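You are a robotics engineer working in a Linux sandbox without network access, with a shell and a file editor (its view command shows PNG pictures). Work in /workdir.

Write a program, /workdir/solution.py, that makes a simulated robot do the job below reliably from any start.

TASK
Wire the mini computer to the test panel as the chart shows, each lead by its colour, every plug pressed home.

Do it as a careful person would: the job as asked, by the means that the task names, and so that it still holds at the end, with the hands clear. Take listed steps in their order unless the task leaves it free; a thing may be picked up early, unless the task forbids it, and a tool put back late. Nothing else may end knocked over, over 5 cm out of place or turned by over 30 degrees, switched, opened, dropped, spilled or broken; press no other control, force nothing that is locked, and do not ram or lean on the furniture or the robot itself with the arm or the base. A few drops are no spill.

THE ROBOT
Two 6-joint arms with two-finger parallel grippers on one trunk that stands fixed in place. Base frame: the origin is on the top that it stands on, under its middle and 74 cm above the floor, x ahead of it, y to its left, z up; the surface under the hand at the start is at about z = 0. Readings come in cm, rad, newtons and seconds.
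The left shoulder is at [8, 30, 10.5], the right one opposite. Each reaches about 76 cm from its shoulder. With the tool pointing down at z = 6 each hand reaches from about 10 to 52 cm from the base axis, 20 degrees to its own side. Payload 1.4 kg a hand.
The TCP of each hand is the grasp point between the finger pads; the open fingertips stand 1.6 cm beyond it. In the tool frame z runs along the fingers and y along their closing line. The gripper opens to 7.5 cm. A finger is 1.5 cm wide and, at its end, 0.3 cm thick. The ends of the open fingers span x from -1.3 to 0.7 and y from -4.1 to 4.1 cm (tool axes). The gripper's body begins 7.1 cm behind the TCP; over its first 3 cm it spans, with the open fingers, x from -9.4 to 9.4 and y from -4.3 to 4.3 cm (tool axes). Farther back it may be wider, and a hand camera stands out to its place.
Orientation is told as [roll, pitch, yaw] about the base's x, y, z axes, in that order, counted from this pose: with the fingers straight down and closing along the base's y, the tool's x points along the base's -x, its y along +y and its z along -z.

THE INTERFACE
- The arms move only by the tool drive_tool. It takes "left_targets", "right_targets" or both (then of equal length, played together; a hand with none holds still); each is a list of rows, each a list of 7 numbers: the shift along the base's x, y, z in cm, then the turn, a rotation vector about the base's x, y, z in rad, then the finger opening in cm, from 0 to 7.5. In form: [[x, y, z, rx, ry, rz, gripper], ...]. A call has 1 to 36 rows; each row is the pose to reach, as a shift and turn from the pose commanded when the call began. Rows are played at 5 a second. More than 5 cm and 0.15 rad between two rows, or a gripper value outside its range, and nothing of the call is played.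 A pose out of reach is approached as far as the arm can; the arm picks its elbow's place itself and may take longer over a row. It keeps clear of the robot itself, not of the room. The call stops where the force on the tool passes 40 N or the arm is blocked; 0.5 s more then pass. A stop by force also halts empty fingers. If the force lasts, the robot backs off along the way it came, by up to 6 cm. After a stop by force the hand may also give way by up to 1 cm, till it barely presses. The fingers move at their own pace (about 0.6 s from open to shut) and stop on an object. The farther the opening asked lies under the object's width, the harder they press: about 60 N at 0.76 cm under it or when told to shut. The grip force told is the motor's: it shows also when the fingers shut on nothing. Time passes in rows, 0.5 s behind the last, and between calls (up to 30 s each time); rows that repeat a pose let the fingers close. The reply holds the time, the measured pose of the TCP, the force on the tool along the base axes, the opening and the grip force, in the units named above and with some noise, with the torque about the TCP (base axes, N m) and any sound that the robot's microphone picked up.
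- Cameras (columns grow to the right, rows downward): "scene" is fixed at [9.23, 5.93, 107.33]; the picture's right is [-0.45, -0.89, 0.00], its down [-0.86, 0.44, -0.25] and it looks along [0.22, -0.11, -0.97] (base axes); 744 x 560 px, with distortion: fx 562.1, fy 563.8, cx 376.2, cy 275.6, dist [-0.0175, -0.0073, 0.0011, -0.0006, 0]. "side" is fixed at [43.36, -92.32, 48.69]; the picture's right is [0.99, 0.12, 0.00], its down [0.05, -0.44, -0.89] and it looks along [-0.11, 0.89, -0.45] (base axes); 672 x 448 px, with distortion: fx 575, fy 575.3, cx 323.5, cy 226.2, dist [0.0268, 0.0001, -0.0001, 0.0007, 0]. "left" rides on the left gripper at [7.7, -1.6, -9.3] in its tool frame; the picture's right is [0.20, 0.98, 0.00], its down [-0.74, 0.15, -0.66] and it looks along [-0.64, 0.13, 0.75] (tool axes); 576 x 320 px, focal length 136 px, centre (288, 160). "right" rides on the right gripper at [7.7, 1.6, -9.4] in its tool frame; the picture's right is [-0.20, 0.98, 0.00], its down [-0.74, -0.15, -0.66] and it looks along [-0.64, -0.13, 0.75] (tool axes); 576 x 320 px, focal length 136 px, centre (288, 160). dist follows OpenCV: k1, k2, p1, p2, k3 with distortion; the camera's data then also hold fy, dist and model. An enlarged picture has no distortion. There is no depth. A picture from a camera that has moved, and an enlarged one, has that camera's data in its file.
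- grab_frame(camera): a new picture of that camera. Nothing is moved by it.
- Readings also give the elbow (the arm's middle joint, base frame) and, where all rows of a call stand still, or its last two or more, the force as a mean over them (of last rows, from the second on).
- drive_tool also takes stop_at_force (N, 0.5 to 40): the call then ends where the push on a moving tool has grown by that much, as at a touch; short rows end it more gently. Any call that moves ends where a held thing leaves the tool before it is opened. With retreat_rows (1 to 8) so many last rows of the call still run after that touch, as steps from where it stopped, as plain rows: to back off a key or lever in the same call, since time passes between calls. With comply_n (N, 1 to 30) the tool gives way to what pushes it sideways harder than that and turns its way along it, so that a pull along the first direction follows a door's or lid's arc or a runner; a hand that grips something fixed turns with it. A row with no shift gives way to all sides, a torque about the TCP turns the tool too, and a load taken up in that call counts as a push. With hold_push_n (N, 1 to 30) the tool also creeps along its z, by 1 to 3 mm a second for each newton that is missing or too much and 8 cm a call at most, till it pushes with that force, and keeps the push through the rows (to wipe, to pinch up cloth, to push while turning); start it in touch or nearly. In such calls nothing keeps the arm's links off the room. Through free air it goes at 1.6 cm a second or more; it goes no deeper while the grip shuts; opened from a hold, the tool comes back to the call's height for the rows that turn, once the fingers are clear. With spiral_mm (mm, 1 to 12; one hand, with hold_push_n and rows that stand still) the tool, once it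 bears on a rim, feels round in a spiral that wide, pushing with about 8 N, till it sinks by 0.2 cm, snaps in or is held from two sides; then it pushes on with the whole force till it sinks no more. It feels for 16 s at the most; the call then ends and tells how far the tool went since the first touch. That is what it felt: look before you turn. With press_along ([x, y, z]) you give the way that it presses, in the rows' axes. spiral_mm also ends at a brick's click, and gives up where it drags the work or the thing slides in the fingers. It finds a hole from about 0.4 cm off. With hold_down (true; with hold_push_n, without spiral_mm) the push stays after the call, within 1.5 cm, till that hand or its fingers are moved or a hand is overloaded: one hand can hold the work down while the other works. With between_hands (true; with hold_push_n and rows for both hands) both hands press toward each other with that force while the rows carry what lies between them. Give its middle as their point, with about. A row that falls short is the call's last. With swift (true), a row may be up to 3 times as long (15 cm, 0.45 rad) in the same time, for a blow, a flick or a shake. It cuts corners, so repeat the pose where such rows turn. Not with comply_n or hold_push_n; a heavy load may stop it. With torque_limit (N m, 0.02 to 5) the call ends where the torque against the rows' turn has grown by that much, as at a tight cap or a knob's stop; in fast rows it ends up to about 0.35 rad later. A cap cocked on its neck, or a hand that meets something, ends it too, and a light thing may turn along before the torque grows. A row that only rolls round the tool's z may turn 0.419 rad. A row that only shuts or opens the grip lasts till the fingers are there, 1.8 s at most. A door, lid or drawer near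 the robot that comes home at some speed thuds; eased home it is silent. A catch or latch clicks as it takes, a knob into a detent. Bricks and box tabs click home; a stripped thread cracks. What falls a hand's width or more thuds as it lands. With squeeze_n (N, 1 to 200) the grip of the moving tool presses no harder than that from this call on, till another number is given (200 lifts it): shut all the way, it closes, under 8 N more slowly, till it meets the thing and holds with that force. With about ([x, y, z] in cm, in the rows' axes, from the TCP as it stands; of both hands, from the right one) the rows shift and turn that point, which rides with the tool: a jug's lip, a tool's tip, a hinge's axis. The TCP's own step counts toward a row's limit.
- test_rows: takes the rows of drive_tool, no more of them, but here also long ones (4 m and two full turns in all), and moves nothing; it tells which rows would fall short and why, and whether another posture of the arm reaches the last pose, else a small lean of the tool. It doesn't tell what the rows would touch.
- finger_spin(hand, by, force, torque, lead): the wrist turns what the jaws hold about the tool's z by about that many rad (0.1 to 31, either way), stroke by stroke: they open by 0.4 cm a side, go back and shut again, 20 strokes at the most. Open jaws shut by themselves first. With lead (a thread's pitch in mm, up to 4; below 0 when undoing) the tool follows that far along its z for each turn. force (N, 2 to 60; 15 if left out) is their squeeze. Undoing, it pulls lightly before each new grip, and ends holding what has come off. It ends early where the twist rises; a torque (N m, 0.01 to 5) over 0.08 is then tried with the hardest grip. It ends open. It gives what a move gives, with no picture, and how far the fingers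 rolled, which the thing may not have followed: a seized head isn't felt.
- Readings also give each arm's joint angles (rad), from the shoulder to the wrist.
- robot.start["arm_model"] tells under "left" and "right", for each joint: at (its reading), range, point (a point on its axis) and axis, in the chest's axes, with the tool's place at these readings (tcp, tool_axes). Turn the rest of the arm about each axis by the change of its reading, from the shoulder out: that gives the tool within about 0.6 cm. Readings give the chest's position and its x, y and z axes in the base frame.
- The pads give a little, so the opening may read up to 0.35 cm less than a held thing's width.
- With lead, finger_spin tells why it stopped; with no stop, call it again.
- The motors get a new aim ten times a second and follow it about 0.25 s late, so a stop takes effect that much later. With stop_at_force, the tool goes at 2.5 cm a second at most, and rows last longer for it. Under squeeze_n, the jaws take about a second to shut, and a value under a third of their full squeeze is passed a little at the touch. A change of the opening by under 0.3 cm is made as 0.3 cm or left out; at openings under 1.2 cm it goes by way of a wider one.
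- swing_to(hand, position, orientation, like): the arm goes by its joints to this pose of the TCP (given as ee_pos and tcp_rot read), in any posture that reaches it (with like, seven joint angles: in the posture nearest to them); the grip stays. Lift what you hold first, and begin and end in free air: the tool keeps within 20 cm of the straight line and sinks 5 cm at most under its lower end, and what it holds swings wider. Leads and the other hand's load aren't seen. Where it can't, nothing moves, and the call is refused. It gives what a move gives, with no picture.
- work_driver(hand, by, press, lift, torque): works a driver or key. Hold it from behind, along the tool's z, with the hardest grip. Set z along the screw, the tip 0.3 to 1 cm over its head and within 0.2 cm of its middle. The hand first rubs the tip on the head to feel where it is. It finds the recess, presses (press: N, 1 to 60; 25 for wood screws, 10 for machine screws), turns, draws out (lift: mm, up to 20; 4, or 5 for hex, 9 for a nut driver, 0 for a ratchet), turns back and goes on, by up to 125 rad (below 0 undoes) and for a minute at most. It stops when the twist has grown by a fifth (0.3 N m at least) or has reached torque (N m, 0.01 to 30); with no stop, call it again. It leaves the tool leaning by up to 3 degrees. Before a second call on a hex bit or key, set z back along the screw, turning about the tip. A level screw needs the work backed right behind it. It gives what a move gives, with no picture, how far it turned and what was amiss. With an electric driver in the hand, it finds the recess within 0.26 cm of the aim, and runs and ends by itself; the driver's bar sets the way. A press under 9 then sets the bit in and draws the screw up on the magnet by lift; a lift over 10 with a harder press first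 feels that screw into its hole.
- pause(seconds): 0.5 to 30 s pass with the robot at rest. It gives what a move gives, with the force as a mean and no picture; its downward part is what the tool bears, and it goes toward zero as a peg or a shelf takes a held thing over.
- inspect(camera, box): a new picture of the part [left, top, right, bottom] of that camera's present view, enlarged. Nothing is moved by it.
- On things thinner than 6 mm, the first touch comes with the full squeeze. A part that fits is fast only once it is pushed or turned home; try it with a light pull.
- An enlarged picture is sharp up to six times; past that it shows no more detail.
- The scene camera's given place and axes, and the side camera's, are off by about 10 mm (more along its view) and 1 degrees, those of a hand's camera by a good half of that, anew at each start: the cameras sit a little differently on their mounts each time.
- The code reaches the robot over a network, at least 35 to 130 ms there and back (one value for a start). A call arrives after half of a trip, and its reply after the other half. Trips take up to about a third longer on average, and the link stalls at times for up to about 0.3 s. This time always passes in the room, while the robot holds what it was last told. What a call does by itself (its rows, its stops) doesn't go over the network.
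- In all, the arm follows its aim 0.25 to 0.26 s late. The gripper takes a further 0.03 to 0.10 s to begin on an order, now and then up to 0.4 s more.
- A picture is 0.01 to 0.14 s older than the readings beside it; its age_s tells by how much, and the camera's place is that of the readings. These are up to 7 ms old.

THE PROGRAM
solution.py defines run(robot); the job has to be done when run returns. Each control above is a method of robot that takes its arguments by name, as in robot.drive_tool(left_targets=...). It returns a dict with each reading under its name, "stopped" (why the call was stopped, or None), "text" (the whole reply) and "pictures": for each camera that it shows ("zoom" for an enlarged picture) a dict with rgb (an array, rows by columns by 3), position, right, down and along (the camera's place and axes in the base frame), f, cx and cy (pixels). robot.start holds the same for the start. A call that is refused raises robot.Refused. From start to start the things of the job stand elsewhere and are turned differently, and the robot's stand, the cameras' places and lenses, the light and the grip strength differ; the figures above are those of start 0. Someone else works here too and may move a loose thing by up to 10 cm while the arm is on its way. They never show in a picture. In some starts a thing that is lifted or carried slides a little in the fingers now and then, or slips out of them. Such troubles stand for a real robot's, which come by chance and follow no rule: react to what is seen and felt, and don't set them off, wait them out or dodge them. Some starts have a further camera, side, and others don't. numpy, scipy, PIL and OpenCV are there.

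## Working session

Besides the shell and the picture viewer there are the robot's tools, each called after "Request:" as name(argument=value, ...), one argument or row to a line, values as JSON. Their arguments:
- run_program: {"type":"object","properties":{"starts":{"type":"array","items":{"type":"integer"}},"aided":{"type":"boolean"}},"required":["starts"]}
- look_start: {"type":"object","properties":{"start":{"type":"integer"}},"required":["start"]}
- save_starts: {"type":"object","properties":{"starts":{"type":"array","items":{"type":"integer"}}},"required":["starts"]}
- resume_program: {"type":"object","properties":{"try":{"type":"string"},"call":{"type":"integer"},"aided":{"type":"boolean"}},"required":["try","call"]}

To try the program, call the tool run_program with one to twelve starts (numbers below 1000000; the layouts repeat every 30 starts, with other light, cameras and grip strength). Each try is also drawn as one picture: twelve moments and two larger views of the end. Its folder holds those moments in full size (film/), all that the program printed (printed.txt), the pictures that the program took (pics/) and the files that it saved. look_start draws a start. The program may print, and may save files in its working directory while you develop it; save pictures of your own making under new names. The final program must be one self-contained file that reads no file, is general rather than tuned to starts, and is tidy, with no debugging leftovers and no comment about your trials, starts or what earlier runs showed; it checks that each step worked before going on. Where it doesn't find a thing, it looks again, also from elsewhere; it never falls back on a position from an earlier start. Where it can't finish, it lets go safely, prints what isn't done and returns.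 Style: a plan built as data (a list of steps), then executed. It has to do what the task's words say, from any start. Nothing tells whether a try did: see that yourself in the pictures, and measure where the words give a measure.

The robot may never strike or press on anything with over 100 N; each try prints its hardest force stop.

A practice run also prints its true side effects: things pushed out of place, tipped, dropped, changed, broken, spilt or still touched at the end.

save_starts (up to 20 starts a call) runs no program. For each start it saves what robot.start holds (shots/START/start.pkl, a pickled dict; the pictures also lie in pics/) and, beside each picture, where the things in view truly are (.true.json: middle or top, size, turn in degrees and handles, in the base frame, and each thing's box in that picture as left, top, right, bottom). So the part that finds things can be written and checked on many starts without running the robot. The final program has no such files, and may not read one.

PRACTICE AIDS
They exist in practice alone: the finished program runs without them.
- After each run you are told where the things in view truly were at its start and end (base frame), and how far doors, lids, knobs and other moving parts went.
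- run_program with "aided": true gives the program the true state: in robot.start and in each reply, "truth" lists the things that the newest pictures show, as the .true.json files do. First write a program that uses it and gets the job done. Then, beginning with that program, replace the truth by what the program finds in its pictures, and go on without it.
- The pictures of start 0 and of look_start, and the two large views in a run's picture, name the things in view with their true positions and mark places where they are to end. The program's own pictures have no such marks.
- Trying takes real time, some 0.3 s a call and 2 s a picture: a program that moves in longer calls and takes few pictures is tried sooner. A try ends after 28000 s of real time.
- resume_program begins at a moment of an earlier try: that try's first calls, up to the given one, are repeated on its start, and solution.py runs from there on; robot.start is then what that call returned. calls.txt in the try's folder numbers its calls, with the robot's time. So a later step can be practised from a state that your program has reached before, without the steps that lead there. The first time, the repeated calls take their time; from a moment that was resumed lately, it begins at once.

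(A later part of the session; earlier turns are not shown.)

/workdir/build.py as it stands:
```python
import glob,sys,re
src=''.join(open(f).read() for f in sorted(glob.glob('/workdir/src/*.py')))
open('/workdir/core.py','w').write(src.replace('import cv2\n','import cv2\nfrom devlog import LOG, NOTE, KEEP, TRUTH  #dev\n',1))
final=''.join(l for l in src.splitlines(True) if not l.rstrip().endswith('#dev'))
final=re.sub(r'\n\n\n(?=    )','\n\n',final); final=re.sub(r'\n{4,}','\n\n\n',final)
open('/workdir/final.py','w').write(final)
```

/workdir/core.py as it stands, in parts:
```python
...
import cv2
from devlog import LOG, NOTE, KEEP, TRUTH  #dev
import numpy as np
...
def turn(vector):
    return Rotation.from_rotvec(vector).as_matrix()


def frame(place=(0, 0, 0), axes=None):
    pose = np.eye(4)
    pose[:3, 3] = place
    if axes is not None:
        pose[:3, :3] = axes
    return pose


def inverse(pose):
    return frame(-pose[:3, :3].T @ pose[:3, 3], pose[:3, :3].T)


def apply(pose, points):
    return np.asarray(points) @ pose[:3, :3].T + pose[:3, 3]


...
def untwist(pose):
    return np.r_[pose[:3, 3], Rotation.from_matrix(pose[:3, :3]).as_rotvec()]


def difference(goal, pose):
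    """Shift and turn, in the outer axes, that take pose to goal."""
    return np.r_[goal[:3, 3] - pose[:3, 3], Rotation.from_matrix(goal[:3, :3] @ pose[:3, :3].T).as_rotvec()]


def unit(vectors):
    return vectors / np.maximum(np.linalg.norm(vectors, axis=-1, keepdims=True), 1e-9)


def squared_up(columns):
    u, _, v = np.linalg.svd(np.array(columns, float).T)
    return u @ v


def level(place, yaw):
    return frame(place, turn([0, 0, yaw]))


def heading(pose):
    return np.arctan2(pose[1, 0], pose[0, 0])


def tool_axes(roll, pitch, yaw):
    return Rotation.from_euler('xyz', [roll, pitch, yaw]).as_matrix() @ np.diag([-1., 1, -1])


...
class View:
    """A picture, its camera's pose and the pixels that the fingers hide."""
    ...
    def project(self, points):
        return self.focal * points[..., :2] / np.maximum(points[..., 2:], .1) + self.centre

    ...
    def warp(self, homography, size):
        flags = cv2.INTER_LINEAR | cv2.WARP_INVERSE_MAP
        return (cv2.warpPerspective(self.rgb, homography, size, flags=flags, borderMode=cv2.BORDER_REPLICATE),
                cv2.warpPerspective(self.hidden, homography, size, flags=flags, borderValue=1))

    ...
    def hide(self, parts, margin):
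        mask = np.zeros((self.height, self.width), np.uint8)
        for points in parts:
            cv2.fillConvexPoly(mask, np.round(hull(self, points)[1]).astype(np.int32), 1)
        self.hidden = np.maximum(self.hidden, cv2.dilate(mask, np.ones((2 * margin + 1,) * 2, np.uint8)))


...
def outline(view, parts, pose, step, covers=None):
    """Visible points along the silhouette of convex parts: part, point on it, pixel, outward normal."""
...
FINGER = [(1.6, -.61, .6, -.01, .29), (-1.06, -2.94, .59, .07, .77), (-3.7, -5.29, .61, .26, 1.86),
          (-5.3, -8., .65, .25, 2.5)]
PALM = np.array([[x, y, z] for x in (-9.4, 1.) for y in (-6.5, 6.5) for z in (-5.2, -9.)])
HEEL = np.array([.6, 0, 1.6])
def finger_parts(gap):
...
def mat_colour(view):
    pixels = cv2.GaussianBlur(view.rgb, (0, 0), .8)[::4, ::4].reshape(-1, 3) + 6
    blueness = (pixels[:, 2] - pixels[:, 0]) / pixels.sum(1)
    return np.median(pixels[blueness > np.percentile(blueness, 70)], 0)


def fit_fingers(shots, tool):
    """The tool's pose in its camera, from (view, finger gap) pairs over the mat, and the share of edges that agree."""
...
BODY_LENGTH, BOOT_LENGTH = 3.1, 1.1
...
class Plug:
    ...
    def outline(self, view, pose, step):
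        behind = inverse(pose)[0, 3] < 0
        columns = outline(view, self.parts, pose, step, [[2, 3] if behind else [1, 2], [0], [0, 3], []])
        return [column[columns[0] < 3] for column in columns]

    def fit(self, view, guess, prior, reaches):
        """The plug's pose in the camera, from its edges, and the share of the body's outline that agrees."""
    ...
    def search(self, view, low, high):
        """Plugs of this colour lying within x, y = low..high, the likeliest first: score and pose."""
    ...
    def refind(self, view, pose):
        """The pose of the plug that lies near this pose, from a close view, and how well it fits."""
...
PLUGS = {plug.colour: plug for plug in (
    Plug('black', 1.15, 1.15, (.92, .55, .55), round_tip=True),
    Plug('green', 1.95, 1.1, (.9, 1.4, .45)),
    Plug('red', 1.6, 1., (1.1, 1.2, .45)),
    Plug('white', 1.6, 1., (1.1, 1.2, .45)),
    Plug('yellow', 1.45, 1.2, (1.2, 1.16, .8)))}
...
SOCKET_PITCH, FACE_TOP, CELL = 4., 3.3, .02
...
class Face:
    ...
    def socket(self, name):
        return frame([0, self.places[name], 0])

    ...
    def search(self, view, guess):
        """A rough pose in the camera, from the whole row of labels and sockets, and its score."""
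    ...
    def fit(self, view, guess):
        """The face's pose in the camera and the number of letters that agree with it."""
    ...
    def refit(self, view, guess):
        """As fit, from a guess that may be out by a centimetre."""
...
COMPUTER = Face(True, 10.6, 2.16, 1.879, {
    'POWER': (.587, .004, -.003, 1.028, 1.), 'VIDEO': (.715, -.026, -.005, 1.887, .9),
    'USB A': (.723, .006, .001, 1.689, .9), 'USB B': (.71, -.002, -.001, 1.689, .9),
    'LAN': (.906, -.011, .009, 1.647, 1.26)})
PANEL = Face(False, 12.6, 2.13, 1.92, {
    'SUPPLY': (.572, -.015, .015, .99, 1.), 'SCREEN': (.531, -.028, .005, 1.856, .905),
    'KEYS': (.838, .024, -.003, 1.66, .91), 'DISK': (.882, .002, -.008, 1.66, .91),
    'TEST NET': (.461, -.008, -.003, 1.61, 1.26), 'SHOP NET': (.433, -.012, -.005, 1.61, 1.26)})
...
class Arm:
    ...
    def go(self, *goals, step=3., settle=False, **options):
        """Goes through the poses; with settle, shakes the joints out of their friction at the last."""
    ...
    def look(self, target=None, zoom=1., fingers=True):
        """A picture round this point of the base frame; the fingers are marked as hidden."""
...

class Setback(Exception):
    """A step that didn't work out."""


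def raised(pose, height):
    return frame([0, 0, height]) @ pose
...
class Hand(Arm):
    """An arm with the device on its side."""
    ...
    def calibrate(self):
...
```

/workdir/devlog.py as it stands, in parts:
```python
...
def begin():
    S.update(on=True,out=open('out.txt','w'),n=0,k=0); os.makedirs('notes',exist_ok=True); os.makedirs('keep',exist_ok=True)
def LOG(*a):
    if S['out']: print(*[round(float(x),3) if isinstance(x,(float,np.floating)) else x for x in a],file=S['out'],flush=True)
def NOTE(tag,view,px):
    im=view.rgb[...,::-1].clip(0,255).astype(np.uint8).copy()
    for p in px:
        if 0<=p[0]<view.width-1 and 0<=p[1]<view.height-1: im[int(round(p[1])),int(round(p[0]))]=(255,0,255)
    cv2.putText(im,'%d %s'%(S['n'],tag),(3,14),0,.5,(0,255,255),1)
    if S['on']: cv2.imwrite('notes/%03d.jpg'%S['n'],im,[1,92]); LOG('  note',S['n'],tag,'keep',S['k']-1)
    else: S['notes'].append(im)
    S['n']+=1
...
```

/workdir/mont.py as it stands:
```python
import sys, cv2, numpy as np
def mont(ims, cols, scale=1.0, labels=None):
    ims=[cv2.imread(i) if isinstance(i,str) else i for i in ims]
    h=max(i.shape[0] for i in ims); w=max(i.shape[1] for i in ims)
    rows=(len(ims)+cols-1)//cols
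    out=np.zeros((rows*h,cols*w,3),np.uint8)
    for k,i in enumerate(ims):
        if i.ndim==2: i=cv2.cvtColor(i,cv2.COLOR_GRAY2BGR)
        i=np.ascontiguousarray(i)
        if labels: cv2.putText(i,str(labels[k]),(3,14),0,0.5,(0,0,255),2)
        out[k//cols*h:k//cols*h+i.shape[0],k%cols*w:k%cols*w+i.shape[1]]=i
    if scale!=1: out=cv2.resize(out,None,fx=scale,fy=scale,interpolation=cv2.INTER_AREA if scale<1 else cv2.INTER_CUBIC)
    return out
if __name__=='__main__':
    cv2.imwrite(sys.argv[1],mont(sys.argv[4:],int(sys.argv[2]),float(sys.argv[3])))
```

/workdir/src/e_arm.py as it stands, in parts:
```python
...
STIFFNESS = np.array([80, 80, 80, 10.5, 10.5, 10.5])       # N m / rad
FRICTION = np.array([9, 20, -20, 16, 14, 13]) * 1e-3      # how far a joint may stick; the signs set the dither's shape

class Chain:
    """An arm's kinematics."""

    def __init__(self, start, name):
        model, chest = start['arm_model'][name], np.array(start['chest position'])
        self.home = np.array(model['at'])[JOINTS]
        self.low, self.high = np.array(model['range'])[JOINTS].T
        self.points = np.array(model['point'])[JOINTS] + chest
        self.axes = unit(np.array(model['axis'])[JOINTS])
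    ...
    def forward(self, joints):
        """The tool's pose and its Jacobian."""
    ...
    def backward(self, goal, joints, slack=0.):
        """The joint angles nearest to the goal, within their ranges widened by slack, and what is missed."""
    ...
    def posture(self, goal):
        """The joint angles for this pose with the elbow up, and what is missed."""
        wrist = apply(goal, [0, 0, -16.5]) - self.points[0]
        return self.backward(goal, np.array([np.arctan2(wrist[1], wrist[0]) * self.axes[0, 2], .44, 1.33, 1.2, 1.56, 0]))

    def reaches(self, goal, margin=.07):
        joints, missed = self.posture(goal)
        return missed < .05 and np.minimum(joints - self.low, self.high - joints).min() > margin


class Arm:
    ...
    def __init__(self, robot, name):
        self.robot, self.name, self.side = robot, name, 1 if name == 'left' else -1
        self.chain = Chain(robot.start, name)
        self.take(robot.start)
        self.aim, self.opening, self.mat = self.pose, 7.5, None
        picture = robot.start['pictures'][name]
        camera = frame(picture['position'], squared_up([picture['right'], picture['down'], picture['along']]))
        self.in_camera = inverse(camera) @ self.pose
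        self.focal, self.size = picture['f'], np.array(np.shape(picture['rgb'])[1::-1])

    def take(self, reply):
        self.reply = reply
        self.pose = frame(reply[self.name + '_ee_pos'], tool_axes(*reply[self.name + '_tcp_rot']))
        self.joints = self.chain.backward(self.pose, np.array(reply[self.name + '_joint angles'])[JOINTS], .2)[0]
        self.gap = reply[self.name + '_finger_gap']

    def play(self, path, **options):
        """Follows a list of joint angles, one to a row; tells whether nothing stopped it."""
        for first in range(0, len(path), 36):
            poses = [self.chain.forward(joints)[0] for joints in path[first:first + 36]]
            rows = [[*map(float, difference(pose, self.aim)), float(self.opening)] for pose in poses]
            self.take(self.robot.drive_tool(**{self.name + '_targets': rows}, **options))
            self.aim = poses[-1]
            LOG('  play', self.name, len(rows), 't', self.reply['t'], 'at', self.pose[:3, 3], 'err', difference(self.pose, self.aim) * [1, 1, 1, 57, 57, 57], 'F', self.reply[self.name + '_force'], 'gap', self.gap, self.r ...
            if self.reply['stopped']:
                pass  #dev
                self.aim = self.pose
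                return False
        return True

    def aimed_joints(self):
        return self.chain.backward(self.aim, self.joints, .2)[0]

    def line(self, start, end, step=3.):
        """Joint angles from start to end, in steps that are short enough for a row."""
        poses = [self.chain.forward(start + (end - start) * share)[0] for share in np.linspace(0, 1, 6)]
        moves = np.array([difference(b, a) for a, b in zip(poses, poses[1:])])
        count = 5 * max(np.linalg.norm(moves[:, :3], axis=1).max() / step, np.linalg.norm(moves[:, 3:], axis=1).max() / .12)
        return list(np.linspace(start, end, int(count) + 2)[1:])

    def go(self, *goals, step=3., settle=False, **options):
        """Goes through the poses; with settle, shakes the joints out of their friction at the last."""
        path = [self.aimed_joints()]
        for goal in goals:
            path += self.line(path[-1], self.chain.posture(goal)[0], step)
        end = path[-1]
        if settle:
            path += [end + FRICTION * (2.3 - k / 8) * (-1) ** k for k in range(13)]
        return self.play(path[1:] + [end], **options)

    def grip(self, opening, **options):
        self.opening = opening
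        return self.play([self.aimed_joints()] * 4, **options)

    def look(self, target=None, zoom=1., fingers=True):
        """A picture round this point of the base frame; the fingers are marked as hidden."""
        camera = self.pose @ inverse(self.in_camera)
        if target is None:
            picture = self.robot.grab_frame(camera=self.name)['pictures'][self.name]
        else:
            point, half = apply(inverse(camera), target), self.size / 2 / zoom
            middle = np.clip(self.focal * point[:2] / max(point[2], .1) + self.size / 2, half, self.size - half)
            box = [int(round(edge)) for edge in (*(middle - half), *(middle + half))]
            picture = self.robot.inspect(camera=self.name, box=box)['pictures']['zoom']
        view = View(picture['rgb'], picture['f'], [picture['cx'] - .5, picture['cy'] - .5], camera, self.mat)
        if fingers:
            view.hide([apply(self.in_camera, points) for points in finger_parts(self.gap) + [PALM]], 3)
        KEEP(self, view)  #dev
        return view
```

```bash
cd /workdir; R=$(ls -d runs/* | tail -1); cat $R/out.txt | cut -c1-220 | grep -v note | sed 's/face \[.*//'; tail -3 runs/013_start0/calls.txt | cut -c1-200
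```

```text
sight 12 tip [-1.11  0.1  -0.2   0.4   0.23 -0.08] 
  play left 9 t 99.4 at [36.21 11.45  6.14] err [-0.25  0.14 -0.2   0.29  0.18 -0.12] F [-0.4, -0.1, -0.2] gap 1.44 
-0.4 0 
sight 13 tip [-0.69  0.12  0.04  0.36  0.03 -0.2 ] 
[([37.3, 11.1, 4.6], -90.0, 90)] ['stopped', 'text', 't', 'chest position', 'chest axes', 'truth', 'pictures']
  play left 9 t 102.0 at [36.86 11.42  6.22] err [-0.34  0.08 -0.11  0.31  0.38 -0.22] F [0.1, -0.3, 0.0] gap 1.44 
0.3 0 
sight 12 tip [-0.04  0.07  0.07  0.16  0.41 -0.26] 
[([37.9, 11.1, 4.6], -90.0, 90)] ['stopped', 'text', 't', 'chest position', 'chest axes', 'truth', 'pictures']
  play left 9 t 104.9 at [37.07 11.41  6.27] err [-0.92  0.06 -0.08  0.42  1.44 -0.65] F [-3.6, 0.8, 1.9] gap 1.44 
1.1 0 
sight 13 tip [ 0.1   0.01  0.04  0.43  1.4  -0.76] 
[([38.1, 11.0, 4.6], -91.0, 89)] ['stopped', 'text', 't', 'chest position', 'chest axes', 'truth', 'pictures']
  play left 9 t 107.5 at [37.26 11.4   6.29] err [-3.22  0.42 -1.17  1.61  6.96 -2.01] F [-6.8, 0.7, 0.0] gap 1.44 
1.1 4 
sight 13 tip [ 0.2   0.03  0.04  0.35  1.45 -0.69] 
[([38.2, 11.1, 4.7], -91.0, 89)] ['stopped', 'text', 't', 'chest position', 'chest axes', 'truth', 'pictures']
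  play left 9 t 110.1 at [37.63 11.38  6.3 ] err [-6.47  0.83 -3.3   3.57 15.26 -4.14] F [-8.9, -1.2, -1.8] gap 1.44 
1.1 10 
sight 12 tip [ 0.46  0.04  0.04  0.14  1.04 -0.5 ] 
[([38.4, 11.1, 4.6], -91.0, 89)] ['stopped', 'text', 't', 'chest position', 'chest axes', 'truth', 'pictures']
  play left 9 t 113.3 at [37.97 11.38  6.2 ] err [-11.5    0.9   -8.03   7.04  28.87  -9.4 ] F [0.4, 0.1, -2.4] gap 1.44 stopped in row 9 (left hand): the arm was blocked; the commanded pose is now the measured one
t: 113.3
left_ee_pos: [37.97, 11.38, 6.2]
left_tcp_rot: [0.005, -0.435, 0.009]
left_force: [0.4, 0.1, -2.4]
left_mean force: [-19.32, 0.29, -2.23]
left_torque: [0.05, 0.08, -0.02]
left_finger_gap: 1.44
left_gripper_force: 60.0
left_joint angles: [0.574, 0.206, 0.0, 1.855, 0.712, 1.808, 0.539]
left_elbow: [12.18, 26.01, 36.3]
right_ee_pos: [34.92, -23.5, 6.38]
right_tcp_rot: [0.023, -0.382, -0.014]
right_force: [1.5, 0.7, 0.5]
right_mean force: [-0.84, -0.2, -0.63]
right_torque: [-0.01, -0.01, 0.01]
right_finger_gap: 1.89
right_gripper_force: 59.8
right_joint angles: [0.225, -0.059, 0.0, 2.133, 0.691, 1.637, 0.223]
right_elbow: [6.39, -29.89, 36.91]
left joints allow a turn about the tool's z of: [2.793, -1.396]
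chest position: [0.02, 0.01, 10.51]
chest axes: [[1.0, 0.0, 0.0], [0.0, 1.0, 0.0], [0.0, 0.0, 1.0]]
heard: snap
stops so far: 1
stopped in row 9 (left hand): the arm was blocked; the commanded pose is now the measured one
1.1 20 
sight 11 tip [ 1.03  0.04  0.04 -0.15  0.18  0.02] 
[([39.0, 11.0, 4.6], -90.0, 90)] ['stopped', 'text', 't', 'chest position', 'chest axes', 'heard', 'stops so far', 'truth', 'pictures']
77 113.3 s drive_tool
78 113.3 s inspect
79 113.5 s grab_frame
```

Request:
resume_program(
  try="013_start0",
  call=79,
)

```text
start 0: the program ran to its end; ended at 152 s after 27 calls; force stops 0; side effects: bench white lead a is still touched; picture: runs/014_start0/film.png
truly, at the start (base frame, cm): black test lead middle [31.4, -11.6, 0.3]; black lead plug middle [27.5, 20.1, 0.6], turned 0.0 degrees; black lead plug middle [35.6, -43.4, 0.6], turned -173.0 degrees; green test lead middle [29.7, -3.6, 0.3]; green lead plug middle [33.8, 28.4, 0.6], turned -5.0 degrees; green lead plug middle [26.5, -35.6, 0.6], turned 174.0 degrees; red test lead middle [16.7, -7.5, 0.2]; red lead plug middle [14.5, 24.8, 0.5], turned 4.0 degrees; red lead plug middle [19.0, -39.9, 0.5], turned -176.0 degrees; white test lead middle [33.6, -1.3, 0.3]; white lead plug middle [29.3, 30.7, 0.5], turned 3.0 degrees; white lead plug middle [37.9, -33.3, 0.5], turned -172.0 degrees; yellow test lead middle [22.2, -9.9, 0.3]; yellow lead plug middle [21.7, 22.6, 0.6], turned 1.0 degrees; yellow lead plug middle [22.7, -42.4, 0.6], turned -179.0 degrees; spacer middle [20.8, -52.3, 1.7], turned -90.0 degrees
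truly, at the end (base frame, cm): black test lead middle [31.4, -11.6, 0.3]; black lead plug middle [27.5, 20.1, 0.6], turned 0.0 degrees; black lead plug middle [35.6, -43.4, 0.6], turned -173.0 degrees; green test lead middle [29.2, -2.5, 0.4]; green lead plug middle [33.8, 28.2, 0.6], turned -5.0 degrees; green lead plug middle [38.1, -25.4, 1.0], turned -99.0 degrees; red test lead middle [16.7, -7.5, 0.2]; red lead plug middle [14.5, 24.8, 0.5], turned 4.0 degrees; red lead plug middle [19.0, -39.9, 0.5], turned -176.0 degrees; white test lead middle [31.2, -5.0, 1.2]; white lead plug middle [39.0, 11.0, 4.6], turned -90.0 degrees; white lead plug middle [37.9, -33.3, 0.5], turned 179.0 degrees; yellow test lead middle [22.2, -9.9, 0.3]; yellow lead plug middle [21.7, 22.6, 0.6], turned 1.0 degrees; yellow lead plug middle [22.7, -42.4, 0.6], turned -179.0 degrees; wiring chart middle [61.3, -7.8, 17.9], turned -90.0 degrees
```

```bash
cd /workdir; R=$(ls -d runs/* | tail -1); echo $R; cat $R/out.txt | cut -c1-220 | grep -v note | sed 's/face \[.*//' | head -60
```

```text
runs/014_start0
sight 12 tip [ 1.02  0.04  0.04 -0.17  0.16 -0.02] 
  play left 10 t 116.3 at [38.27 11.36  6.28] err [-8.35  0.94 -5.19  5.04 20.77 -5.71] F [-16.6, 0.8, -0.6] gap 1.44 
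push 15 [-15.91, 0.33, -0.19] None
sight 12 tip [ 1.02  0.04  0.04 -0.2   0.2  -0.05] 
  play left 10 t 119.1 at [37.94 11.36  6.18] err [ 0.03 -0.04 -0.03  0.05  0.    0.02] F [0.0, -0.4, 0.1] gap 1.44 
push 0 [-0.4, -0.17, 0.29] None
  play left 20 t 123.1 at [38.1  11.42  6.28] err [-15.28   0.17 -13.18  10.62  41.78 -14.77] F [-0.5, -0.4, -0.6] gap 1.44 stopped in row 18 (left hand): the arm was blocked; the commanded pose is now the measured one
push 30 None None
sight 11 tip [ 1.02  0.04  0.04 -0.25  0.25  0.12] 
  play left 30 t 127.9 at [38.07 11.41  6.27] err [-18.24  -1.17 -19.37  14.98  55.04 -21.53] F [0.5, -0.9, -1.8] gap 1.44 stopped in row 21 (left hand): the arm was blocked; the commanded pose is now the measured one
push 40 None None
sight 12 tip [ 1.03  0.04  0.05 -0.3   0.24  0.19] 
  play left 12 t 130.7 at [38.07 11.41  6.27] err [-15.3    0.29 -13.16  10.57  41.81 -14.55] F [1.6, -0.1, -2.5] gap 1.44 stopped in row 11 (left hand): the arm was blocked; the commanded pose is now the measured one
push 30 [-26.87, -0.06, 0.45] None
sight 12 tip [ 1.03  0.04  0.05 -0.35  0.25  0.24] 
sight 16 tip [-2.04  0.3   0.27 -1.47  5.47 -0.17] 
  play right 9 t 133.6 at [ 35.81 -23.86   5.7 ] err [-0.21 -0.05 -0.28 -0.19  0.67 -0.02] F [-0.7, 0.1, -0.1] gap 1.89 
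push 0 None None
sight 14 tip [-1.09 -0.01 -0.18 -0.11  0.68 -0.2 ] 
  play right 9 t 136.1 at [ 36.22 -23.87   5.73] err [-0.26  0.   -0.32 -0.21  0.58 -0.05] F [0.0, 0.2, -0.2] gap 1.89 
push 0 None None
sight 16 tip [-0.66 -0.   -0.16 -0.24  0.59 -0.1 ] 
  play right 9 t 138.7 at [ 36.72 -23.86   5.71] err [-0.44  0.03 -0.36 -0.13  0.93  0.09] F [-2.1, 0.0, -1.0] gap 1.89 
push 0 None None
sight 15 tip [-0.16  0.07 -0.17 -0.15  0.93  0.05] 
  play right 9 t 141.3 at [ 36.77 -23.96   5.54] err [-0.99 -0.03 -0.5  -0.18  2.07  0.18] F [-0.5, 0.1, 0.4] gap 1.89 
push 0 None None
sight 15 tip [-0.17 -0.01 -0.45 -0.11  2.21  0.16] 
  play right 9 t 143.9 at [ 36.92 -23.95   5.62] err [-4.8  -0.23 -2.72 -0.9  11.59  0.97] F [-7.4, 0.8, -0.7] gap 1.89 
push 6 None None
sight 15 tip [-0.17 -0.02 -0.44 -0.09  2.22  0.12] 
  play right 9 t 146.5 at [ 37.08 -23.93   5.68] err [-8.38 -0.34 -5.7  -1.74 21.33  2.25] F [-15.4, -0.5, -1.2] gap 1.89 
push 12 [-14.13, -0.03, -1.56] None
sight 15 tip [-0.17 -0.02 -0.44 -0.09  2.22  0.11] 
  play right 9 t 149.6 at [ 36.84 -23.98   5.56] err [-11.43  -0.42  -8.87  -2.71  30.36   3.26] F [-0.4, 0.0, -1.3] gap 1.89 stopped in row 9 (right hand): the arm was blocked; the commanded pose is now the measured one
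push 17 [-18.53, 0.13, -1.68] None
sight 15 tip [-0.17 -0.03 -0.44 -0.13  2.29  0.04] 
  play right 4 t 151.4 at [ 36.84 -23.93   5.56] err [ 0.    0.05 -0.   -0.   -0.06  0.11] F [0.3, 0.2, 0.4] gap 3.0 
sight 13 tip [-0.1  -0.01 -0.4  -0.09  1.93  0.07] 
```

```bash
cd /workdir; cat > solution.py <<'EOF'
import sys; sys.path.insert(0,'/workdir')
import devlog,time,pickle
from core import *
def run(robot):
    devlog.begin()
    L=Hand(robot,'left',COMPUTER); R=Hand(robot,'right',PANEL); L.calibrate(); R.calibrate()
    R.opening=7.5; R.go(frame([27,-20,10],tool_axes(0,-.62,1.5)),settle=True)
    for yaw,g in((0,3.),(-1.5,3.),(-1.5,7.5)):
        L.opening=g; L.go(frame([28,14,6],tool_axes(0,0,yaw)),settle=True)
        v=R.look(apply(L.pose,[0,0,-6]),3.,False)
        T=inverse(v.pose)@L.pose
        tips=v.project(apply(T,[[0,s*L.gap/2,1.6] for s in(-1,1)]))
        U=np.array([1.,0,0]) if yaw==0 else np.array([0,1.,0])
        H=v.matrix@np.c_[T[:3,:3]@U*.04,T[:3,2]*.04,apply(T,-13*U+[0,0,-18])]
        im=v.warp(H,(650,550))[0][...,::-1]; im=(255*(im/255)**.55).astype(np.uint8).copy()
        for u in range(-12,13,2):
            for z in range(-16,4,2): cv2.circle(im,(int((u+13)*25),int((z+18)*25)),3 if u==0 or z==0 else 1,(0,0,255),-1)
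        cv2.imwrite('g%d_%d.png'%(abs(yaw),g),im)
EOF
```

```text
(no output)
```

Request:
run_program(
  starts=[3],
)

```text
start 3: the program ran to its end; ended at 36 s after 17 calls; force stops 0; side effects: none; picture: runs/015_start3/film.png
truly, at the start (base frame, cm): black test lead middle [31.9, 6.3, 0.3]; black lead plug middle [31.7, 38.5, 0.6], turned 0.0 degrees; black lead plug middle [31.7, -25.9, 0.6], turned -179.0 degrees; green test lead middle [37.5, 2.3, 0.3]; green lead plug middle [38.8, 34.7, 0.6], turned -2.0 degrees; green lead plug middle [36.3, -30.0, 0.6], turned 178.0 degrees; red test lead middle [16.3, -1.7, 0.2]; red lead plug middle [14.9, 30.8, 0.5], turned 2.0 degrees; red lead plug middle [17.7, -34.1, 0.5], turned -178.0 degrees; white test lead middle [30.2, -9.7, 0.3]; white lead plug middle [30.6, 22.7, 0.7], turned -3.0 degrees; white lead plug middle [30.8, -42.0, 0.5], turned 180.0 degrees; yellow test lead middle [25.9, -1.0, 0.3]; yellow lead plug middle [30.4, 31.1, 0.6], turned -9.0 degrees; yellow lead plug middle [21.4, -33.2, 0.6], turned 172.0 degrees; thumb nut middle [25.2, -52.3, 1.6], turned 180.0 degrees
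truly, at the end (base frame, cm): black test lead middle [31.9, 6.3, 0.3]; black lead plug middle [31.7, 38.5, 0.6], turned 0.0 degrees; black lead plug middle [31.7, -25.9, 0.6], turned -179.0 degrees; green test lead middle [37.5, 2.3, 0.3]; green lead plug middle [38.8, 34.7, 0.6], turned -2.0 degrees; green lead plug middle [36.3, -30.0, 0.6], turned 178.0 degrees; red test lead middle [16.3, -1.7, 0.2]; red lead plug middle [14.9, 30.8, 0.5], turned 2.0 degrees; red lead plug middle [17.7, -34.1, 0.5], turned -178.0 degrees; white test lead middle [30.2, -9.7, 0.3]; white lead plug middle [30.6, 22.7, 0.7], turned -3.0 degrees; white lead plug middle [30.8, -42.0, 0.5], turned 180.0 degrees; yellow test lead middle [25.9, -1.0, 0.3]; yellow lead plug middle [30.4, 31.1, 0.6], turned -9.0 degrees; yellow lead plug middle [21.4, -33.2, 0.6], turned 172.0 degrees; thumb nut middle [25.2, -52.3, 1.6], turned 180.0 degrees
```

```bash
cd /workdir; R=$(ls -d runs/* | tail -1); python3 mont.py v/a.png 3 0.8 $R/g*.png
```

```text
(no output)
```

View /workdir/v/a.png

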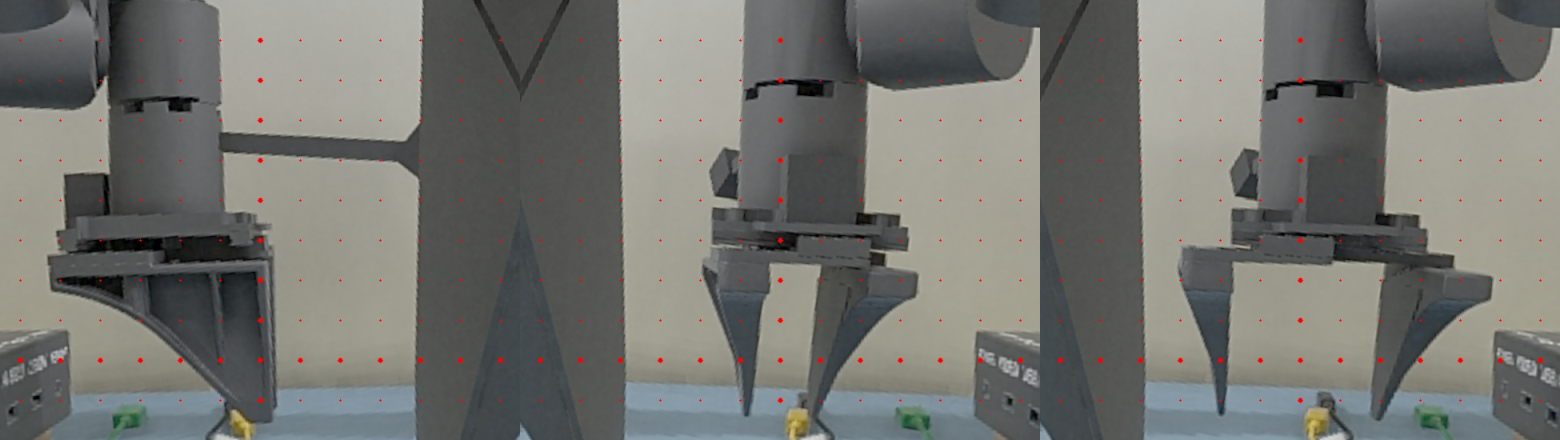

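```bash
cd /workdir; python3 - <<'EOF'
s=open('src/e_arm.py').read()
a=s.index("    def play(self"); b=s.index("    def look(self")
s=s[:a]+'''    def play(self, path, **options):
        """Follows a list of joint angles, one to a row; tells whether nothing stopped it."""
        self.heard = ''
        for first in range(0, len(path), 36):
            poses = [self.chain.forward(joints)[0] for joints in path[first:first + 36]]
            rows = [[*map(float, difference(pose, self.aim)), float(self.opening)] for pose in poses]
            self.take(self.robot.drive_tool(**{self.name + '_targets': rows}, **options))
            self.aim = poses[-1]
            self.heard += str(self.reply.get('heard') or '')
            LOG('  play', self.name, len(rows), 't', self.reply['t'], 'at', self.pose[:3, 3], 'err', difference(self.pose, self.aim) * [1, 1, 1, 57, 57, 57], 'F', self.reply[self.name + '_force'], 'gap', self.gap, self.heard, self.reply['stopped'] or '')  #dev
            if self.reply['stopped']:
                self.aim = self.pose
                return False
        return True

    def aimed_joints(self):
        return self.chain.backward(self.aim, self.joints, 1.)[0]

    def line(self, start, end, step=3.):
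        """Joint angles from start to end, in steps that are short enough for a row."""
        poses = [self.chain.forward(start + (end - start) * share)[0] for share in np.linspace(0, 1, 6)]
        moves = np.array([difference(b, a) for a, b in zip(poses, poses[1:])])
        count = 5 * max(np.linalg.norm(moves[:, :3], axis=1).max() / step, np.linalg.norm(moves[:, 3:], axis=1).max() / .12)
        return list(np.linspace(start, end, int(count) + 2)[1:])

    def go(self, *goals, step=3.):
        """Goes through the poses, to within a centimetre or so."""
        path = [self.aimed_joints()]
        for goal in goals:
            path += self.line(path[-1], self.chain.posture(goal)[0], step)
        if not self.play(path[1:] + path[-1:]):
            raise Setback('the arm was ' + self.reply['stopped'])

    def ease(self, goal, shake=1.5, learn=.7):
        """Goes to a pose close by, shaking the joints out of their friction, and learns how far the arm sags."""
        end = self.chain.posture(goal)[0] + self.trim
        path = self.line(self.aimed_joints(), end, .5)
        sizes = [min(shake, 1.3)] * len(path) + list(np.arange(shake, .75, -.125))
        path += [end] * (len(sizes) - len(path))
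        if not self.play([joints + FRICTION * size * (-1) ** k for k, (joints, size) in enumerate(zip(path, sizes))] + [end]):
            raise Setback('the arm was ' + self.reply['stopped'])
        self.trim = np.clip(self.trim + learn * (end - self.trim - self.joints), -.03, .03)

    def press(self, force, point, rows, shake=0.):
        """Builds up a force on a line through this point without moving the tool, then lets it off."""
        start, jacobian = self.joints + self.trim, self.chain.forward(self.joints)[1]
        bend = jacobian.T @ np.r_[force, np.cross(point - self.pose[:3, 3], force)] / 100 / STIFFNESS
        path = self.line(self.aimed_joints(), start)
        path += [start + bend * min(1, (k + 1) / (rows - 3)) + FRICTION * shake * (-1) ** k for k in range(rows)]
        self.play(path + self.line(path[-1], start, 4.))
        heard = self.heard
        self.play(self.line(self.aimed_joints(), self.joints + self.trim))
        return heard + self.heard

    def grip(self, opening, **options):
        self.opening = opening
        return self.play([self.aimed_joints()] * 4, **options)

    def admits(self, goal):
        """Whether the arm reaches this pose without meeting the robot itself."""
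        if not self.chain.reaches(goal):
            return False
        path = self.line(self.aimed_joints(), self.chain.posture(goal)[0], 12.)[::-3][::-1]
        rows = [[*map(float, difference(self.chain.forward(joints)[0], self.aim)), 3.] for joints in path]
        text = self.robot.test_rows(**{self.name + '_targets': rows})['text']
        LOG('  test', text[:200].replace('\\n', ' | '))  #dev
        return 'fall short' not in text

'''+s[b:]
s=s.replace("self.aim, self.opening, self.mat = self.pose, 7.5, None","self.aim, self.opening, self.trim, self.mat, self.heard = self.pose, 7.5, np.zeros(6), None, ''")
s=s.replace('''class Chain:''','''class Setback(Exception):
    """A step that didn't work out."""


class Chain:''')
s=s.replace('''    def look(self, target=None, zoom=1., fingers=True):
        """A picture round this point of the base frame; the fingers are marked as hidden."""
        camera = self.pose @ inverse(self.in_camera)
        if target is None:
            picture = self.robot.grab_frame(camera=self.name)['pictures'][self.name]
        else:
            point, half = apply(inverse(camera), target), self.size / 2 / zoom
            middle = np.clip(self.focal * point[:2] / max(point[2], .1) + self.size / 2, half, self.size - half)
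            box = [int(round(edge)) for edge in (*(middle - half), *(middle + half))]
            picture = self.robot.inspect(camera=self.name, box=box)['pictures']['zoom']
        view = View(picture['rgb'], picture['f'], [picture['cx'] - .5, picture['cy'] - .5], camera, self.mat)
        if fingers:
            view.hide([apply(self.in_camera, points) for points in finger_parts(self.gap) + [PALM]], 3)
''','''    def look(self, target, zoom, hidden=None):
        """A picture round this point of the base frame; what the gripper, or the given parts, cover is marked."""
        point, half = apply(self.in_camera @ inverse(self.pose), target), self.size / 2 / zoom
        middle = np.clip(self.focal * point[:2] / max(point[2], .1) + self.size / 2, half, self.size - half)
        reply = self.robot.inspect(camera=self.name, box=[int(round(edge)) for edge in (*(middle - half), *(middle + half))])
        picture = reply['pictures']['zoom']
        place = frame(picture['position'], squared_up([picture['right'], picture['down'], picture['along']]))
        self.pose = place @ self.as_read
        view = View(picture['rgb'], picture['f'], [picture['cx'] - .5, picture['cy'] - .5],
                    self.pose @ inverse(self.in_camera), self.mat)
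        view.hide([apply(self.in_camera, points) for points in (finger_parts(self.gap) + [PALM] if hidden is None else hidden)], 3)
''')
s=s.replace("self.in_camera = inverse(camera) @ self.pose","self.in_camera = self.as_read = inverse(camera) @ self.pose")
open('src/e_arm.py','w').write(s)
EOF
cat > src/f_hand.py <<'EOF'


# ---------------------------------------------------------------- one hand's skills

LEAN = .46          # the fingers lean forward by this much, so that they clear the case when the plug is home
HEEL_BACK = 2.55    # the fingertips' rear corner lies this far behind the front of the plug's body
MIDDLE = np.array([-BODY_LENGTH / 2, 0, 0])
GRIP_SLACK = 1.3


def raised(pose, height):
    return frame([0, 0, height]) @ pose


def grasp_on(plug, lean=LEAN, skew=0., roll=0.):
    """The tool's pose in the frame of a plug that lies on the mat."""
    axes = tool_axes(0, -lean, 0)
    low = min(apply(frame(axes=axes), [[.6, 0, 1.6], [-.6, 0, 1.6]])[:, 2])
    heel = [.8 if lean < LEAN or abs(skew) > 1 else .8, 0, 0]
    tool = frame([-heel[0] - (axes @ HEEL)[0], 0, -low], axes)
    lift = abs(np.sin(roll)) * (plug.width + GRIP_SLACK) / 2
    return (level([heel[0] - HEEL_BACK, 0, lift - plug.height / 2], skew) @ frame(axes=turn([roll, 0, 0])) @ tool)


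def gripper_points(opening):
    fingers = [[x, side * (opening / 2 + outer), z] for z, front, back, _, outer in FINGER
               for x in (front, back) for side in (-1, 1)]
    body = [[x, y, z] for x, z, half in ((1, -7, 4.4), (-9.4, -5.5, 4.4), (9.4, -8, 3.5)) for y in (-half, half)]
    points = np.array(fingers + body)
    return np.r_[points, (points[4:] + points[:-4]) / 2]


class Hand(Arm):
    """An arm, and the device on its side."""

    def __init__(self, robot, name, face):
        super().__init__(robot, name)
        self.face, self.face_pose, self.held = face, None, None

    def clears(self, points):
        x, y, z = apply(inverse(self.face_pose), points).T
        return not ((x > -.5) & (np.abs(y) < self.face.half_width + .7) & (z < FACE_TOP + .7)).any()

    def rise(self):
        if self.pose[2, 3] < 9:
            self.go(raised(self.aim, 10.5 - self.aim[2, 3]))

    def park(self):
        self.rise()
        self.go(frame([26, self.side * 38, 13], tool_axes(0, 0, 0)))

    def calibrate(self):
        side = self.side
        self.go(frame([30, side * 30, 13], tool_axes(0, 0, 0)), frame([24, side * 22, 11], tool_axes(0, .29, -side * 1.3)))
        shots = []
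        for opening, zoom in ((7.5, 2.7), (2., 6.)):
            self.grip(opening)
            view = self.look(apply(self.pose, [0, 0, -.3]), zoom, [])
            self.mat = view.mat = mat_colour(view) if self.mat is None else self.mat
            shots.append((view, self.gap))
        self.in_camera, share = fit_fingers(shots, self.as_read)
        LOG('fingers', share, self.mat)  #dev

    def find_face(self):
        y = 16 if self.side > 0 else -29
        self.opening = 7.5
        self.go(frame([33, y, 18], tool_axes(0, -.45, 0)))
        guess = frame([41, y, 4.3])
        view = self.look(guess[:3, 3], 2.)
        score, pose = self.face.search(view, inverse(view.pose) @ guess)
        pose, count = self.face.fit(view, pose)
        self.face_pose = view.pose @ pose
        LOG('face', score, count, untwist(self.face_pose))  #dev

    def find_plug(self, plug):
        y = 26 if self.side > 0 else -33
        self.rise()
        self.opening = 7.5
        best = (0, None)
        for x, shift, pitch in ((25, 0, 0), (34, 0, 0), (20, 0, .2), (25, -12, .1), (25, 10, .1), (34, -12, 0), (34, 10, 0)):
            self.go(frame([x, y + self.side * shift, 13], tool_axes(0, pitch, 0)))
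            view = self.look(apply(self.pose, [2, 0, 1.6]), 1.6)
            hits = [hit for hit in plug.search(view, [6, y - 26], [50, y + 26]) if self.clears([apply(hit[1], MIDDLE) - [.5, 0, 0]])]
            LOG('survey', plug.colour, [(round(float(h[0]), 2), apply(h[1], MIDDLE).round(1).tolist(), int(np.degrees(heading(h[1])))) for h in hits[:2]])  #dev
            NOTE('survey', view, plug.outline(view, inverse(view.pose) @ hits[0][1], 2)[2] if hits else [])  #dev
            best = max([best] + hits, key=lambda hit: hit[0])
            if best[0] > .68:
                return best[1]
        if best[0] < .5:
            raise Setback('the plug is not to be seen')
        return best[1]

    def sight_plug(self, plug, pose, zoom):
        view = self.look(apply(pose, MIDDLE), zoom)
        pose, score, share = plug.refind(view, pose)
        LOG('lying', score, share, apply(pose, MIDDLE), Rotation.from_matrix(pose[:3, :3]).as_euler('xyz', True))  #dev
        if score < .45 or share < .45:
            raise Setback('the plug is not where it was')
        return pose

    def pick(self, plug, pose, grasp):
        self.rise()
        self.opening = plug.width + GRIP_SLACK
        self.go(raised(pose @ grasp, 9), raised(pose @ grasp, 4.5))
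        pose = self.sight_plug(plug, pose, 3.)
        self.ease(raised(pose @ grasp, 1.9), 2.3)
        pose = self.sight_plug(plug, pose, 5.)
        self.ease(pose @ grasp, learn=0)
        self.grip(0.)
        place = apply(inverse(self.pose) @ pose, MIDDLE) * [1, 0, 1]
        ahead = unit(self.pose[:3, :3].T @ pose[:3, 0] * [1, 0, 1])
        across = np.array([0, np.sign(self.pose[:3, 1] @ pose[:3, 1]), 0])
        self.held = frame(place, np.c_[ahead, across, np.cross(ahead, across)]) @ frame(-MIDDLE)
        LOG('grip', self.gap - plug.width, untwist(inverse(self.held) @ inverse(grasp)) * [1, 1, 1, 57, 57, 57])  #dev
        if abs(self.gap - plug.width + .08) > .22:
            self.grip(max(self.gap, plug.width) + .8)
            self.held = None
            raise Setback('the fingers did not close on the plug alone')
        self.go(raised(self.aim, 6), step=2)

    def put_down(self, plug, pose):
        tool = pose @ inverse(self.held)
        tool = raised(tool, -min(0, apply(tool, np.concatenate(finger_parts(self.gap)))[:, 2].min()))
        self.go(raised(tool, 5), raised(tool, 1.5))
        self.ease(raised(tool, .1), learn=0)
        self.grip(plug.width + GRIP_SLACK)
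        self.held = None
        self.go(raised(tool, 9))

    def measure_held(self, plug):
        near = finger_parts(self.gap)[3:] if inverse(self.in_camera)[1, 3] < 0 else finger_parts(self.gap)[:3]
        view = self.look(apply(self.pose @ self.held, MIDDLE), 6., near)
        pose, share = plug.fit(view, self.in_camera @ self.held, [.1, .01, .1, .01, .015, .01], (12, 8, 5, 3, 2, 2))
        LOG('held', share, untwist(inverse(self.held) @ inverse(self.in_camera) @ pose) * [1, 1, 1, 57, 57, 57])  #dev
        self.held = inverse(self.in_camera) @ pose

    def sight_socket(self, plug, socket):
        """Where the held plug's tip is in the socket's frame."""
        view = self.look(apply(self.face_pose @ self.face.socket(socket), [0, 0, .8]), 2.6)
        view.hide([apply(self.in_camera @ self.held, points) for points in plug.parts], 2)
        pose, count = self.face.refit(view, inverse(view.pose) @ self.face_pose)
        if count < 5:
            raise Setback('the labels are not to be seen')
        self.face_pose = view.pose @ pose
        tip = untwist(inverse(self.face_pose @ self.face.socket(socket)) @ self.pose @ self.held @ frame([plug.tip_length, 0, 0]))
        LOG('tip', count, tip * [1, 1, 1, 57, 57, 57])  #dev
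        return tip

    def at_socket(self, plug, socket, depth):
        return self.face_pose @ self.face.socket(socket) @ frame([depth - plug.tip_length, 0, 0]) @ inverse(self.held)

    def push(self, socket, newtons, rows, shake=0.):
        mouth = self.face_pose @ self.face.socket(socket)
        return self.press(newtons * mouth[:3, 0], mouth[:3, 3], rows, shake)

    def insert(self, plug, socket):
        back = frame([min(0, 30 - self.aim[0, 3]), 0, 0]) @ self.aim
        self.go(back, raised(self.at_socket(plug, socket, -5), 2.5))
        self.go(self.at_socket(plug, socket, -2.5))
        self.measure_held(plug)
        self.sight_socket(plug, socket)
        for _ in range(4):
            for shake in (2.3, 1.8, 1.6, 2., 1.6):
                self.ease(self.at_socket(plug, socket, -.7), shake)
                tip = self.sight_socket(plug, socket)
                if np.abs(tip[1:3]).max() < .09:
                    break
            self.ease(self.at_socket(plug, socket, .15), 1.3, learn=0)
            tip = self.sight_socket(plug, socket)
            if np.abs(tip[1:3]).max() > .2:
                continue
            self.push(socket, 6, 8, 1.)
            tip = self.sight_socket(plug, socket)
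            for _ in range(2):
                heard = self.push(socket, 28, 12)
                self.measure_held(plug)
                tip = self.sight_socket(plug, socket)
                if 'snap' in heard or 'click' in heard or tip[0] > plug.tip_length - .15:
                    self.grip(plug.width + GRIP_SLACK)
                    self.held = None
                    self.go(frame([-1, 0, 3]) @ self.aim, frame([-2, 0, 6]) @ self.aim)
                    return
                if tip[0] < .25:
                    break
        raise Setback('the plug does not go in')
EOF
cat > src/g_job.py <<'EOF'


# ---------------------------------------------------------------- the job

CHART = {'black': ('POWER', 'SUPPLY'), 'green': ('VIDEO', 'SCREEN'), 'red': ('USB A', 'DISK'),
         'white': ('USB B', 'KEYS'), 'yellow': ('LAN', 'TEST NET')}


class Bench:
    def __init__(self, robot):
        self.hands = [Hand(robot, 'left', COMPUTER), Hand(robot, 'right', PANEL)]

    def choose(self, hand, plug, pose, grasps):
        """The first of the grasps that is in reach and clear of the devices."""
        for grasp in grasps:
            tool = pose @ grasp
            points = apply(tool, gripper_points(plug.width + GRIP_SLACK))
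            if (all(other.clears(points) for other in self.hands) and hand.chain.reaches(tool)
                    and hand.chain.reaches(raised(tool, 6), 0) and hand.admits(tool)):
                return grasp
        return None

    def stage(self, own, plug, pose):
        """Lays a plug that is awkward to take where its own hand takes it easily."""
        grasps = [grasp_on(plug, lean, skew + flip, roll) for roll in (0, .17, -.17, .33, -.33) for skew in (0, .3, -.3)
                  for flip in (0, np.pi) for lean in (.25, 0, -.2)]
        for hand in sorted(self.hands, key=lambda hand: hand is not own):
            if hand is not own:
                own.park()
            grasp = self.choose(hand, plug, pose, grasps)
            if grasp is None:
                continue
            LOG('STAGE', hand.name, untwist(grasp))  #dev
            hand.pick(plug, pose, grasp)
            spots = [level([x, pose[1, 3] - own.side * inward, plug.height / 2], own.side * yaw)
                     for inward in (3, 7, 11) for x in (29, 26, 23) for yaw in (1.1, 1.4, .8)]
            for spot in spots:
                if own.chain.reaches(spot @ grasp_on(plug), .15) and hand.chain.reaches(spot @ inverse(hand.held)):
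                    hand.put_down(plug, spot)
                    if hand is not own:
                        hand.park()
                    return
            hand.put_down(plug, pose)
        raise Setback('the plug is out of reach')

    def connect(self, hand, colour, socket):
        plug = PLUGS[colour]
        for _ in range(4):
            try:
                pose = hand.find_plug(plug)
                grasp = self.choose(hand, plug, pose, [grasp_on(plug, LEAN, skew) for skew in (0, .15, -.15, .3, -.3)])
                if grasp is None:
                    self.stage(hand, plug, pose)
                    continue
                hand.pick(plug, pose, grasp)
                hand.insert(plug, socket)
                LOG('DONE', colour, socket)  #dev
                return
            except Setback as setback:
                LOG('SETBACK', colour, socket, setback)  #dev
                for other in self.hands:
                    if other.held is not None and other.gap > .5:
                        other.go(frame([-4, 0, 1]) @ other.aim)
                        other.put_down(plug, level([28, other.pose[1, 3], plug.height / 2], other.side * .6))
                    other.held = None
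                    if other is not hand:
                        other.park()
        LOG('FAILED', colour, socket)  #dev


def run(robot):
    begin()  #dev
    bench = Bench(robot)
    for hand in bench.hands:
        hand.calibrate()
        hand.find_face()
        hand.park()
    for end, hand in enumerate(bench.hands):
        for colour in sorted(CHART, key=lambda colour: hand.side * hand.face.places[CHART[colour][end]]):
            bench.connect(hand, colour, CHART[colour][end])
        hand.park()
EOF
sed -i 's/import LOG, NOTE, KEEP, TRUTH/import LOG, NOTE, KEEP, TRUTH, begin/' build.py; python3 build.py; cat > solution.py <<'EOF'
import sys; sys.path.insert(0,'/workdir')
from core import run
EOF
```

```text
(no output)
```

Request:
run_program(
  starts=[0,3],
)

```text
start 0: the program ran to its end; ended at 732 s after 526 calls; force stops 0; side effects: none; picture: runs/016_start0/film.png
truly, at the start (base frame, cm): black test lead middle [31.4, -11.6, 0.3]; black lead plug middle [27.5, 20.1, 0.6], turned 0.0 degrees; black lead plug middle [35.6, -43.4, 0.6], turned -173.0 degrees; green test lead middle [29.7, -3.6, 0.3]; green lead plug middle [33.8, 28.4, 0.6], turned -5.0 degrees; green lead plug middle [26.5, -35.6, 0.6], turned 174.0 degrees; red test lead middle [16.7, -7.5, 0.2]; red lead plug middle [14.5, 24.8, 0.5], turned 4.0 degrees; red lead plug middle [19.0, -39.9, 0.5], turned -176.0 degrees; white test lead middle [33.6, -1.3, 0.3]; white lead plug middle [29.3, 30.7, 0.5], turned 3.0 degrees; white lead plug middle [37.9, -33.3, 0.5], turned -172.0 degrees; yellow test lead middle [22.2, -9.9, 0.3]; yellow lead plug middle [21.7, 22.6, 0.6], turned 1.0 degrees; yellow lead plug middle [22.7, -42.4, 0.6], turned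 -179.0 degrees; spacer middle [20.8, -52.3, 1.7], turned -90.0 degrees
truly, at the end (base frame, cm): black test lead middle [31.2, -11.5, 0.3]; black lead plug middle [26.4, 20.4, 0.6], turned 5.0 degrees; black lead plug middle [35.6, -43.5, 0.6], turned -173.0 degrees; green test lead middle [27.7, -2.1, 1.5]; green lead plug middle [38.9, 19.0, 4.5], turned -90.0 degrees; green lead plug middle [38.9, -24.0, 4.5], turned -90.0 degrees; red test lead middle [27.3, -8.9, 1.9]; red lead plug middle [39.0, 14.9, 4.6], turned -89.0 degrees; red lead plug middle [39.0, -32.0, 4.5], turned -90.0 degrees; white test lead middle [30.1, -5.4, 1.0]; white lead plug middle [39.0, 11.0, 4.6], turned -90.0 degrees; white lead plug middle [38.0, -33.3, 0.5], turned 177.0 degrees; yellow test lead middle [26.3, -13.6, 1.6]; yellow lead plug middle [39.0, 7.0, 4.6], turned -90.0 degrees; yellow lead plug middle [39.1, -36.0, 4.6], turned -90.0 degrees; thumb nut middle [25.2, -52.3, 1.6], turned 180.0 degrees

start 3: the program ran to its end; ended at 888 s after 925 calls; force stops 0; side effects: none; picture: runs/016_start3/film.png
truly, at the start (base frame, cm): black test lead middle [31.9, 6.3, 0.3]; black lead plug middle [31.7, 38.5, 0.6], turned 0.0 degrees; black lead plug middle [31.7, -25.9, 0.6], turned -179.0 degrees; green test lead middle [37.5, 2.3, 0.3]; green lead plug middle [38.8, 34.7, 0.6], turned -2.0 degrees; green lead plug middle [36.3, -30.0, 0.6], turned 178.0 degrees; red test lead middle [16.3, -1.7, 0.2]; red lead plug middle [14.9, 30.8, 0.5], turned 2.0 degrees; red lead plug middle [17.7, -34.1, 0.5], turned -178.0 degrees; white test lead middle [30.2, -9.7, 0.3]; white lead plug middle [30.6, 22.7, 0.7], turned -3.0 degrees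; white lead plug middle [30.8, -42.0, 0.5], turned 180.0 degrees; yellow test lead middle [25.9, -1.0, 0.3]; yellow lead plug middle [30.4, 31.1, 0.6], turned -9.0 degrees; yellow lead plug middle [21.4, -33.2, 0.6], turned 172.0 degrees; thumb nut middle [25.2, -52.3, 1.6], turned 180.0 degrees
truly, at the end (base frame, cm): black test lead middle [31.9, 6.3, 0.3]; black lead plug middle [31.7, 38.5, 0.6], turned 0.0 degrees; black lead plug middle [31.7, -26.0, 0.6], turned -179.0 degrees; green test lead middle [33.6, 1.1, 0.9]; green lead plug middle [38.8, 32.4, 0.6], turned -4.0 degrees; green lead plug middle [38.9, -24.0, 4.6], turned -90.0 degrees; red test lead middle [21.7, -9.8, 1.1]; red lead plug middle [14.4, 21.4, 0.5], turned 4.0 degrees; red lead plug middle [39.0, -32.0, 4.5], turned -90.0 degrees; white test lead middle [24.7, -7.9, 1.1]; white lead plug middle [39.0, 11.0, 4.6], turned -90.0 degrees; white lead plug middle [37.5, -30.3, 0.7], turned -112.0 degrees; yellow test lead middle [26.3, -13.5, 1.7]; yellow lead plug middle [39.1, 7.0, 4.6], turned -90.0 degrees; yellow lead plug middle [39.1, -36.0, 4.6], turned -90.0 degrees; thumb nut middle [25.2, -52.3, 1.6], turned 180.0 degrees
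```

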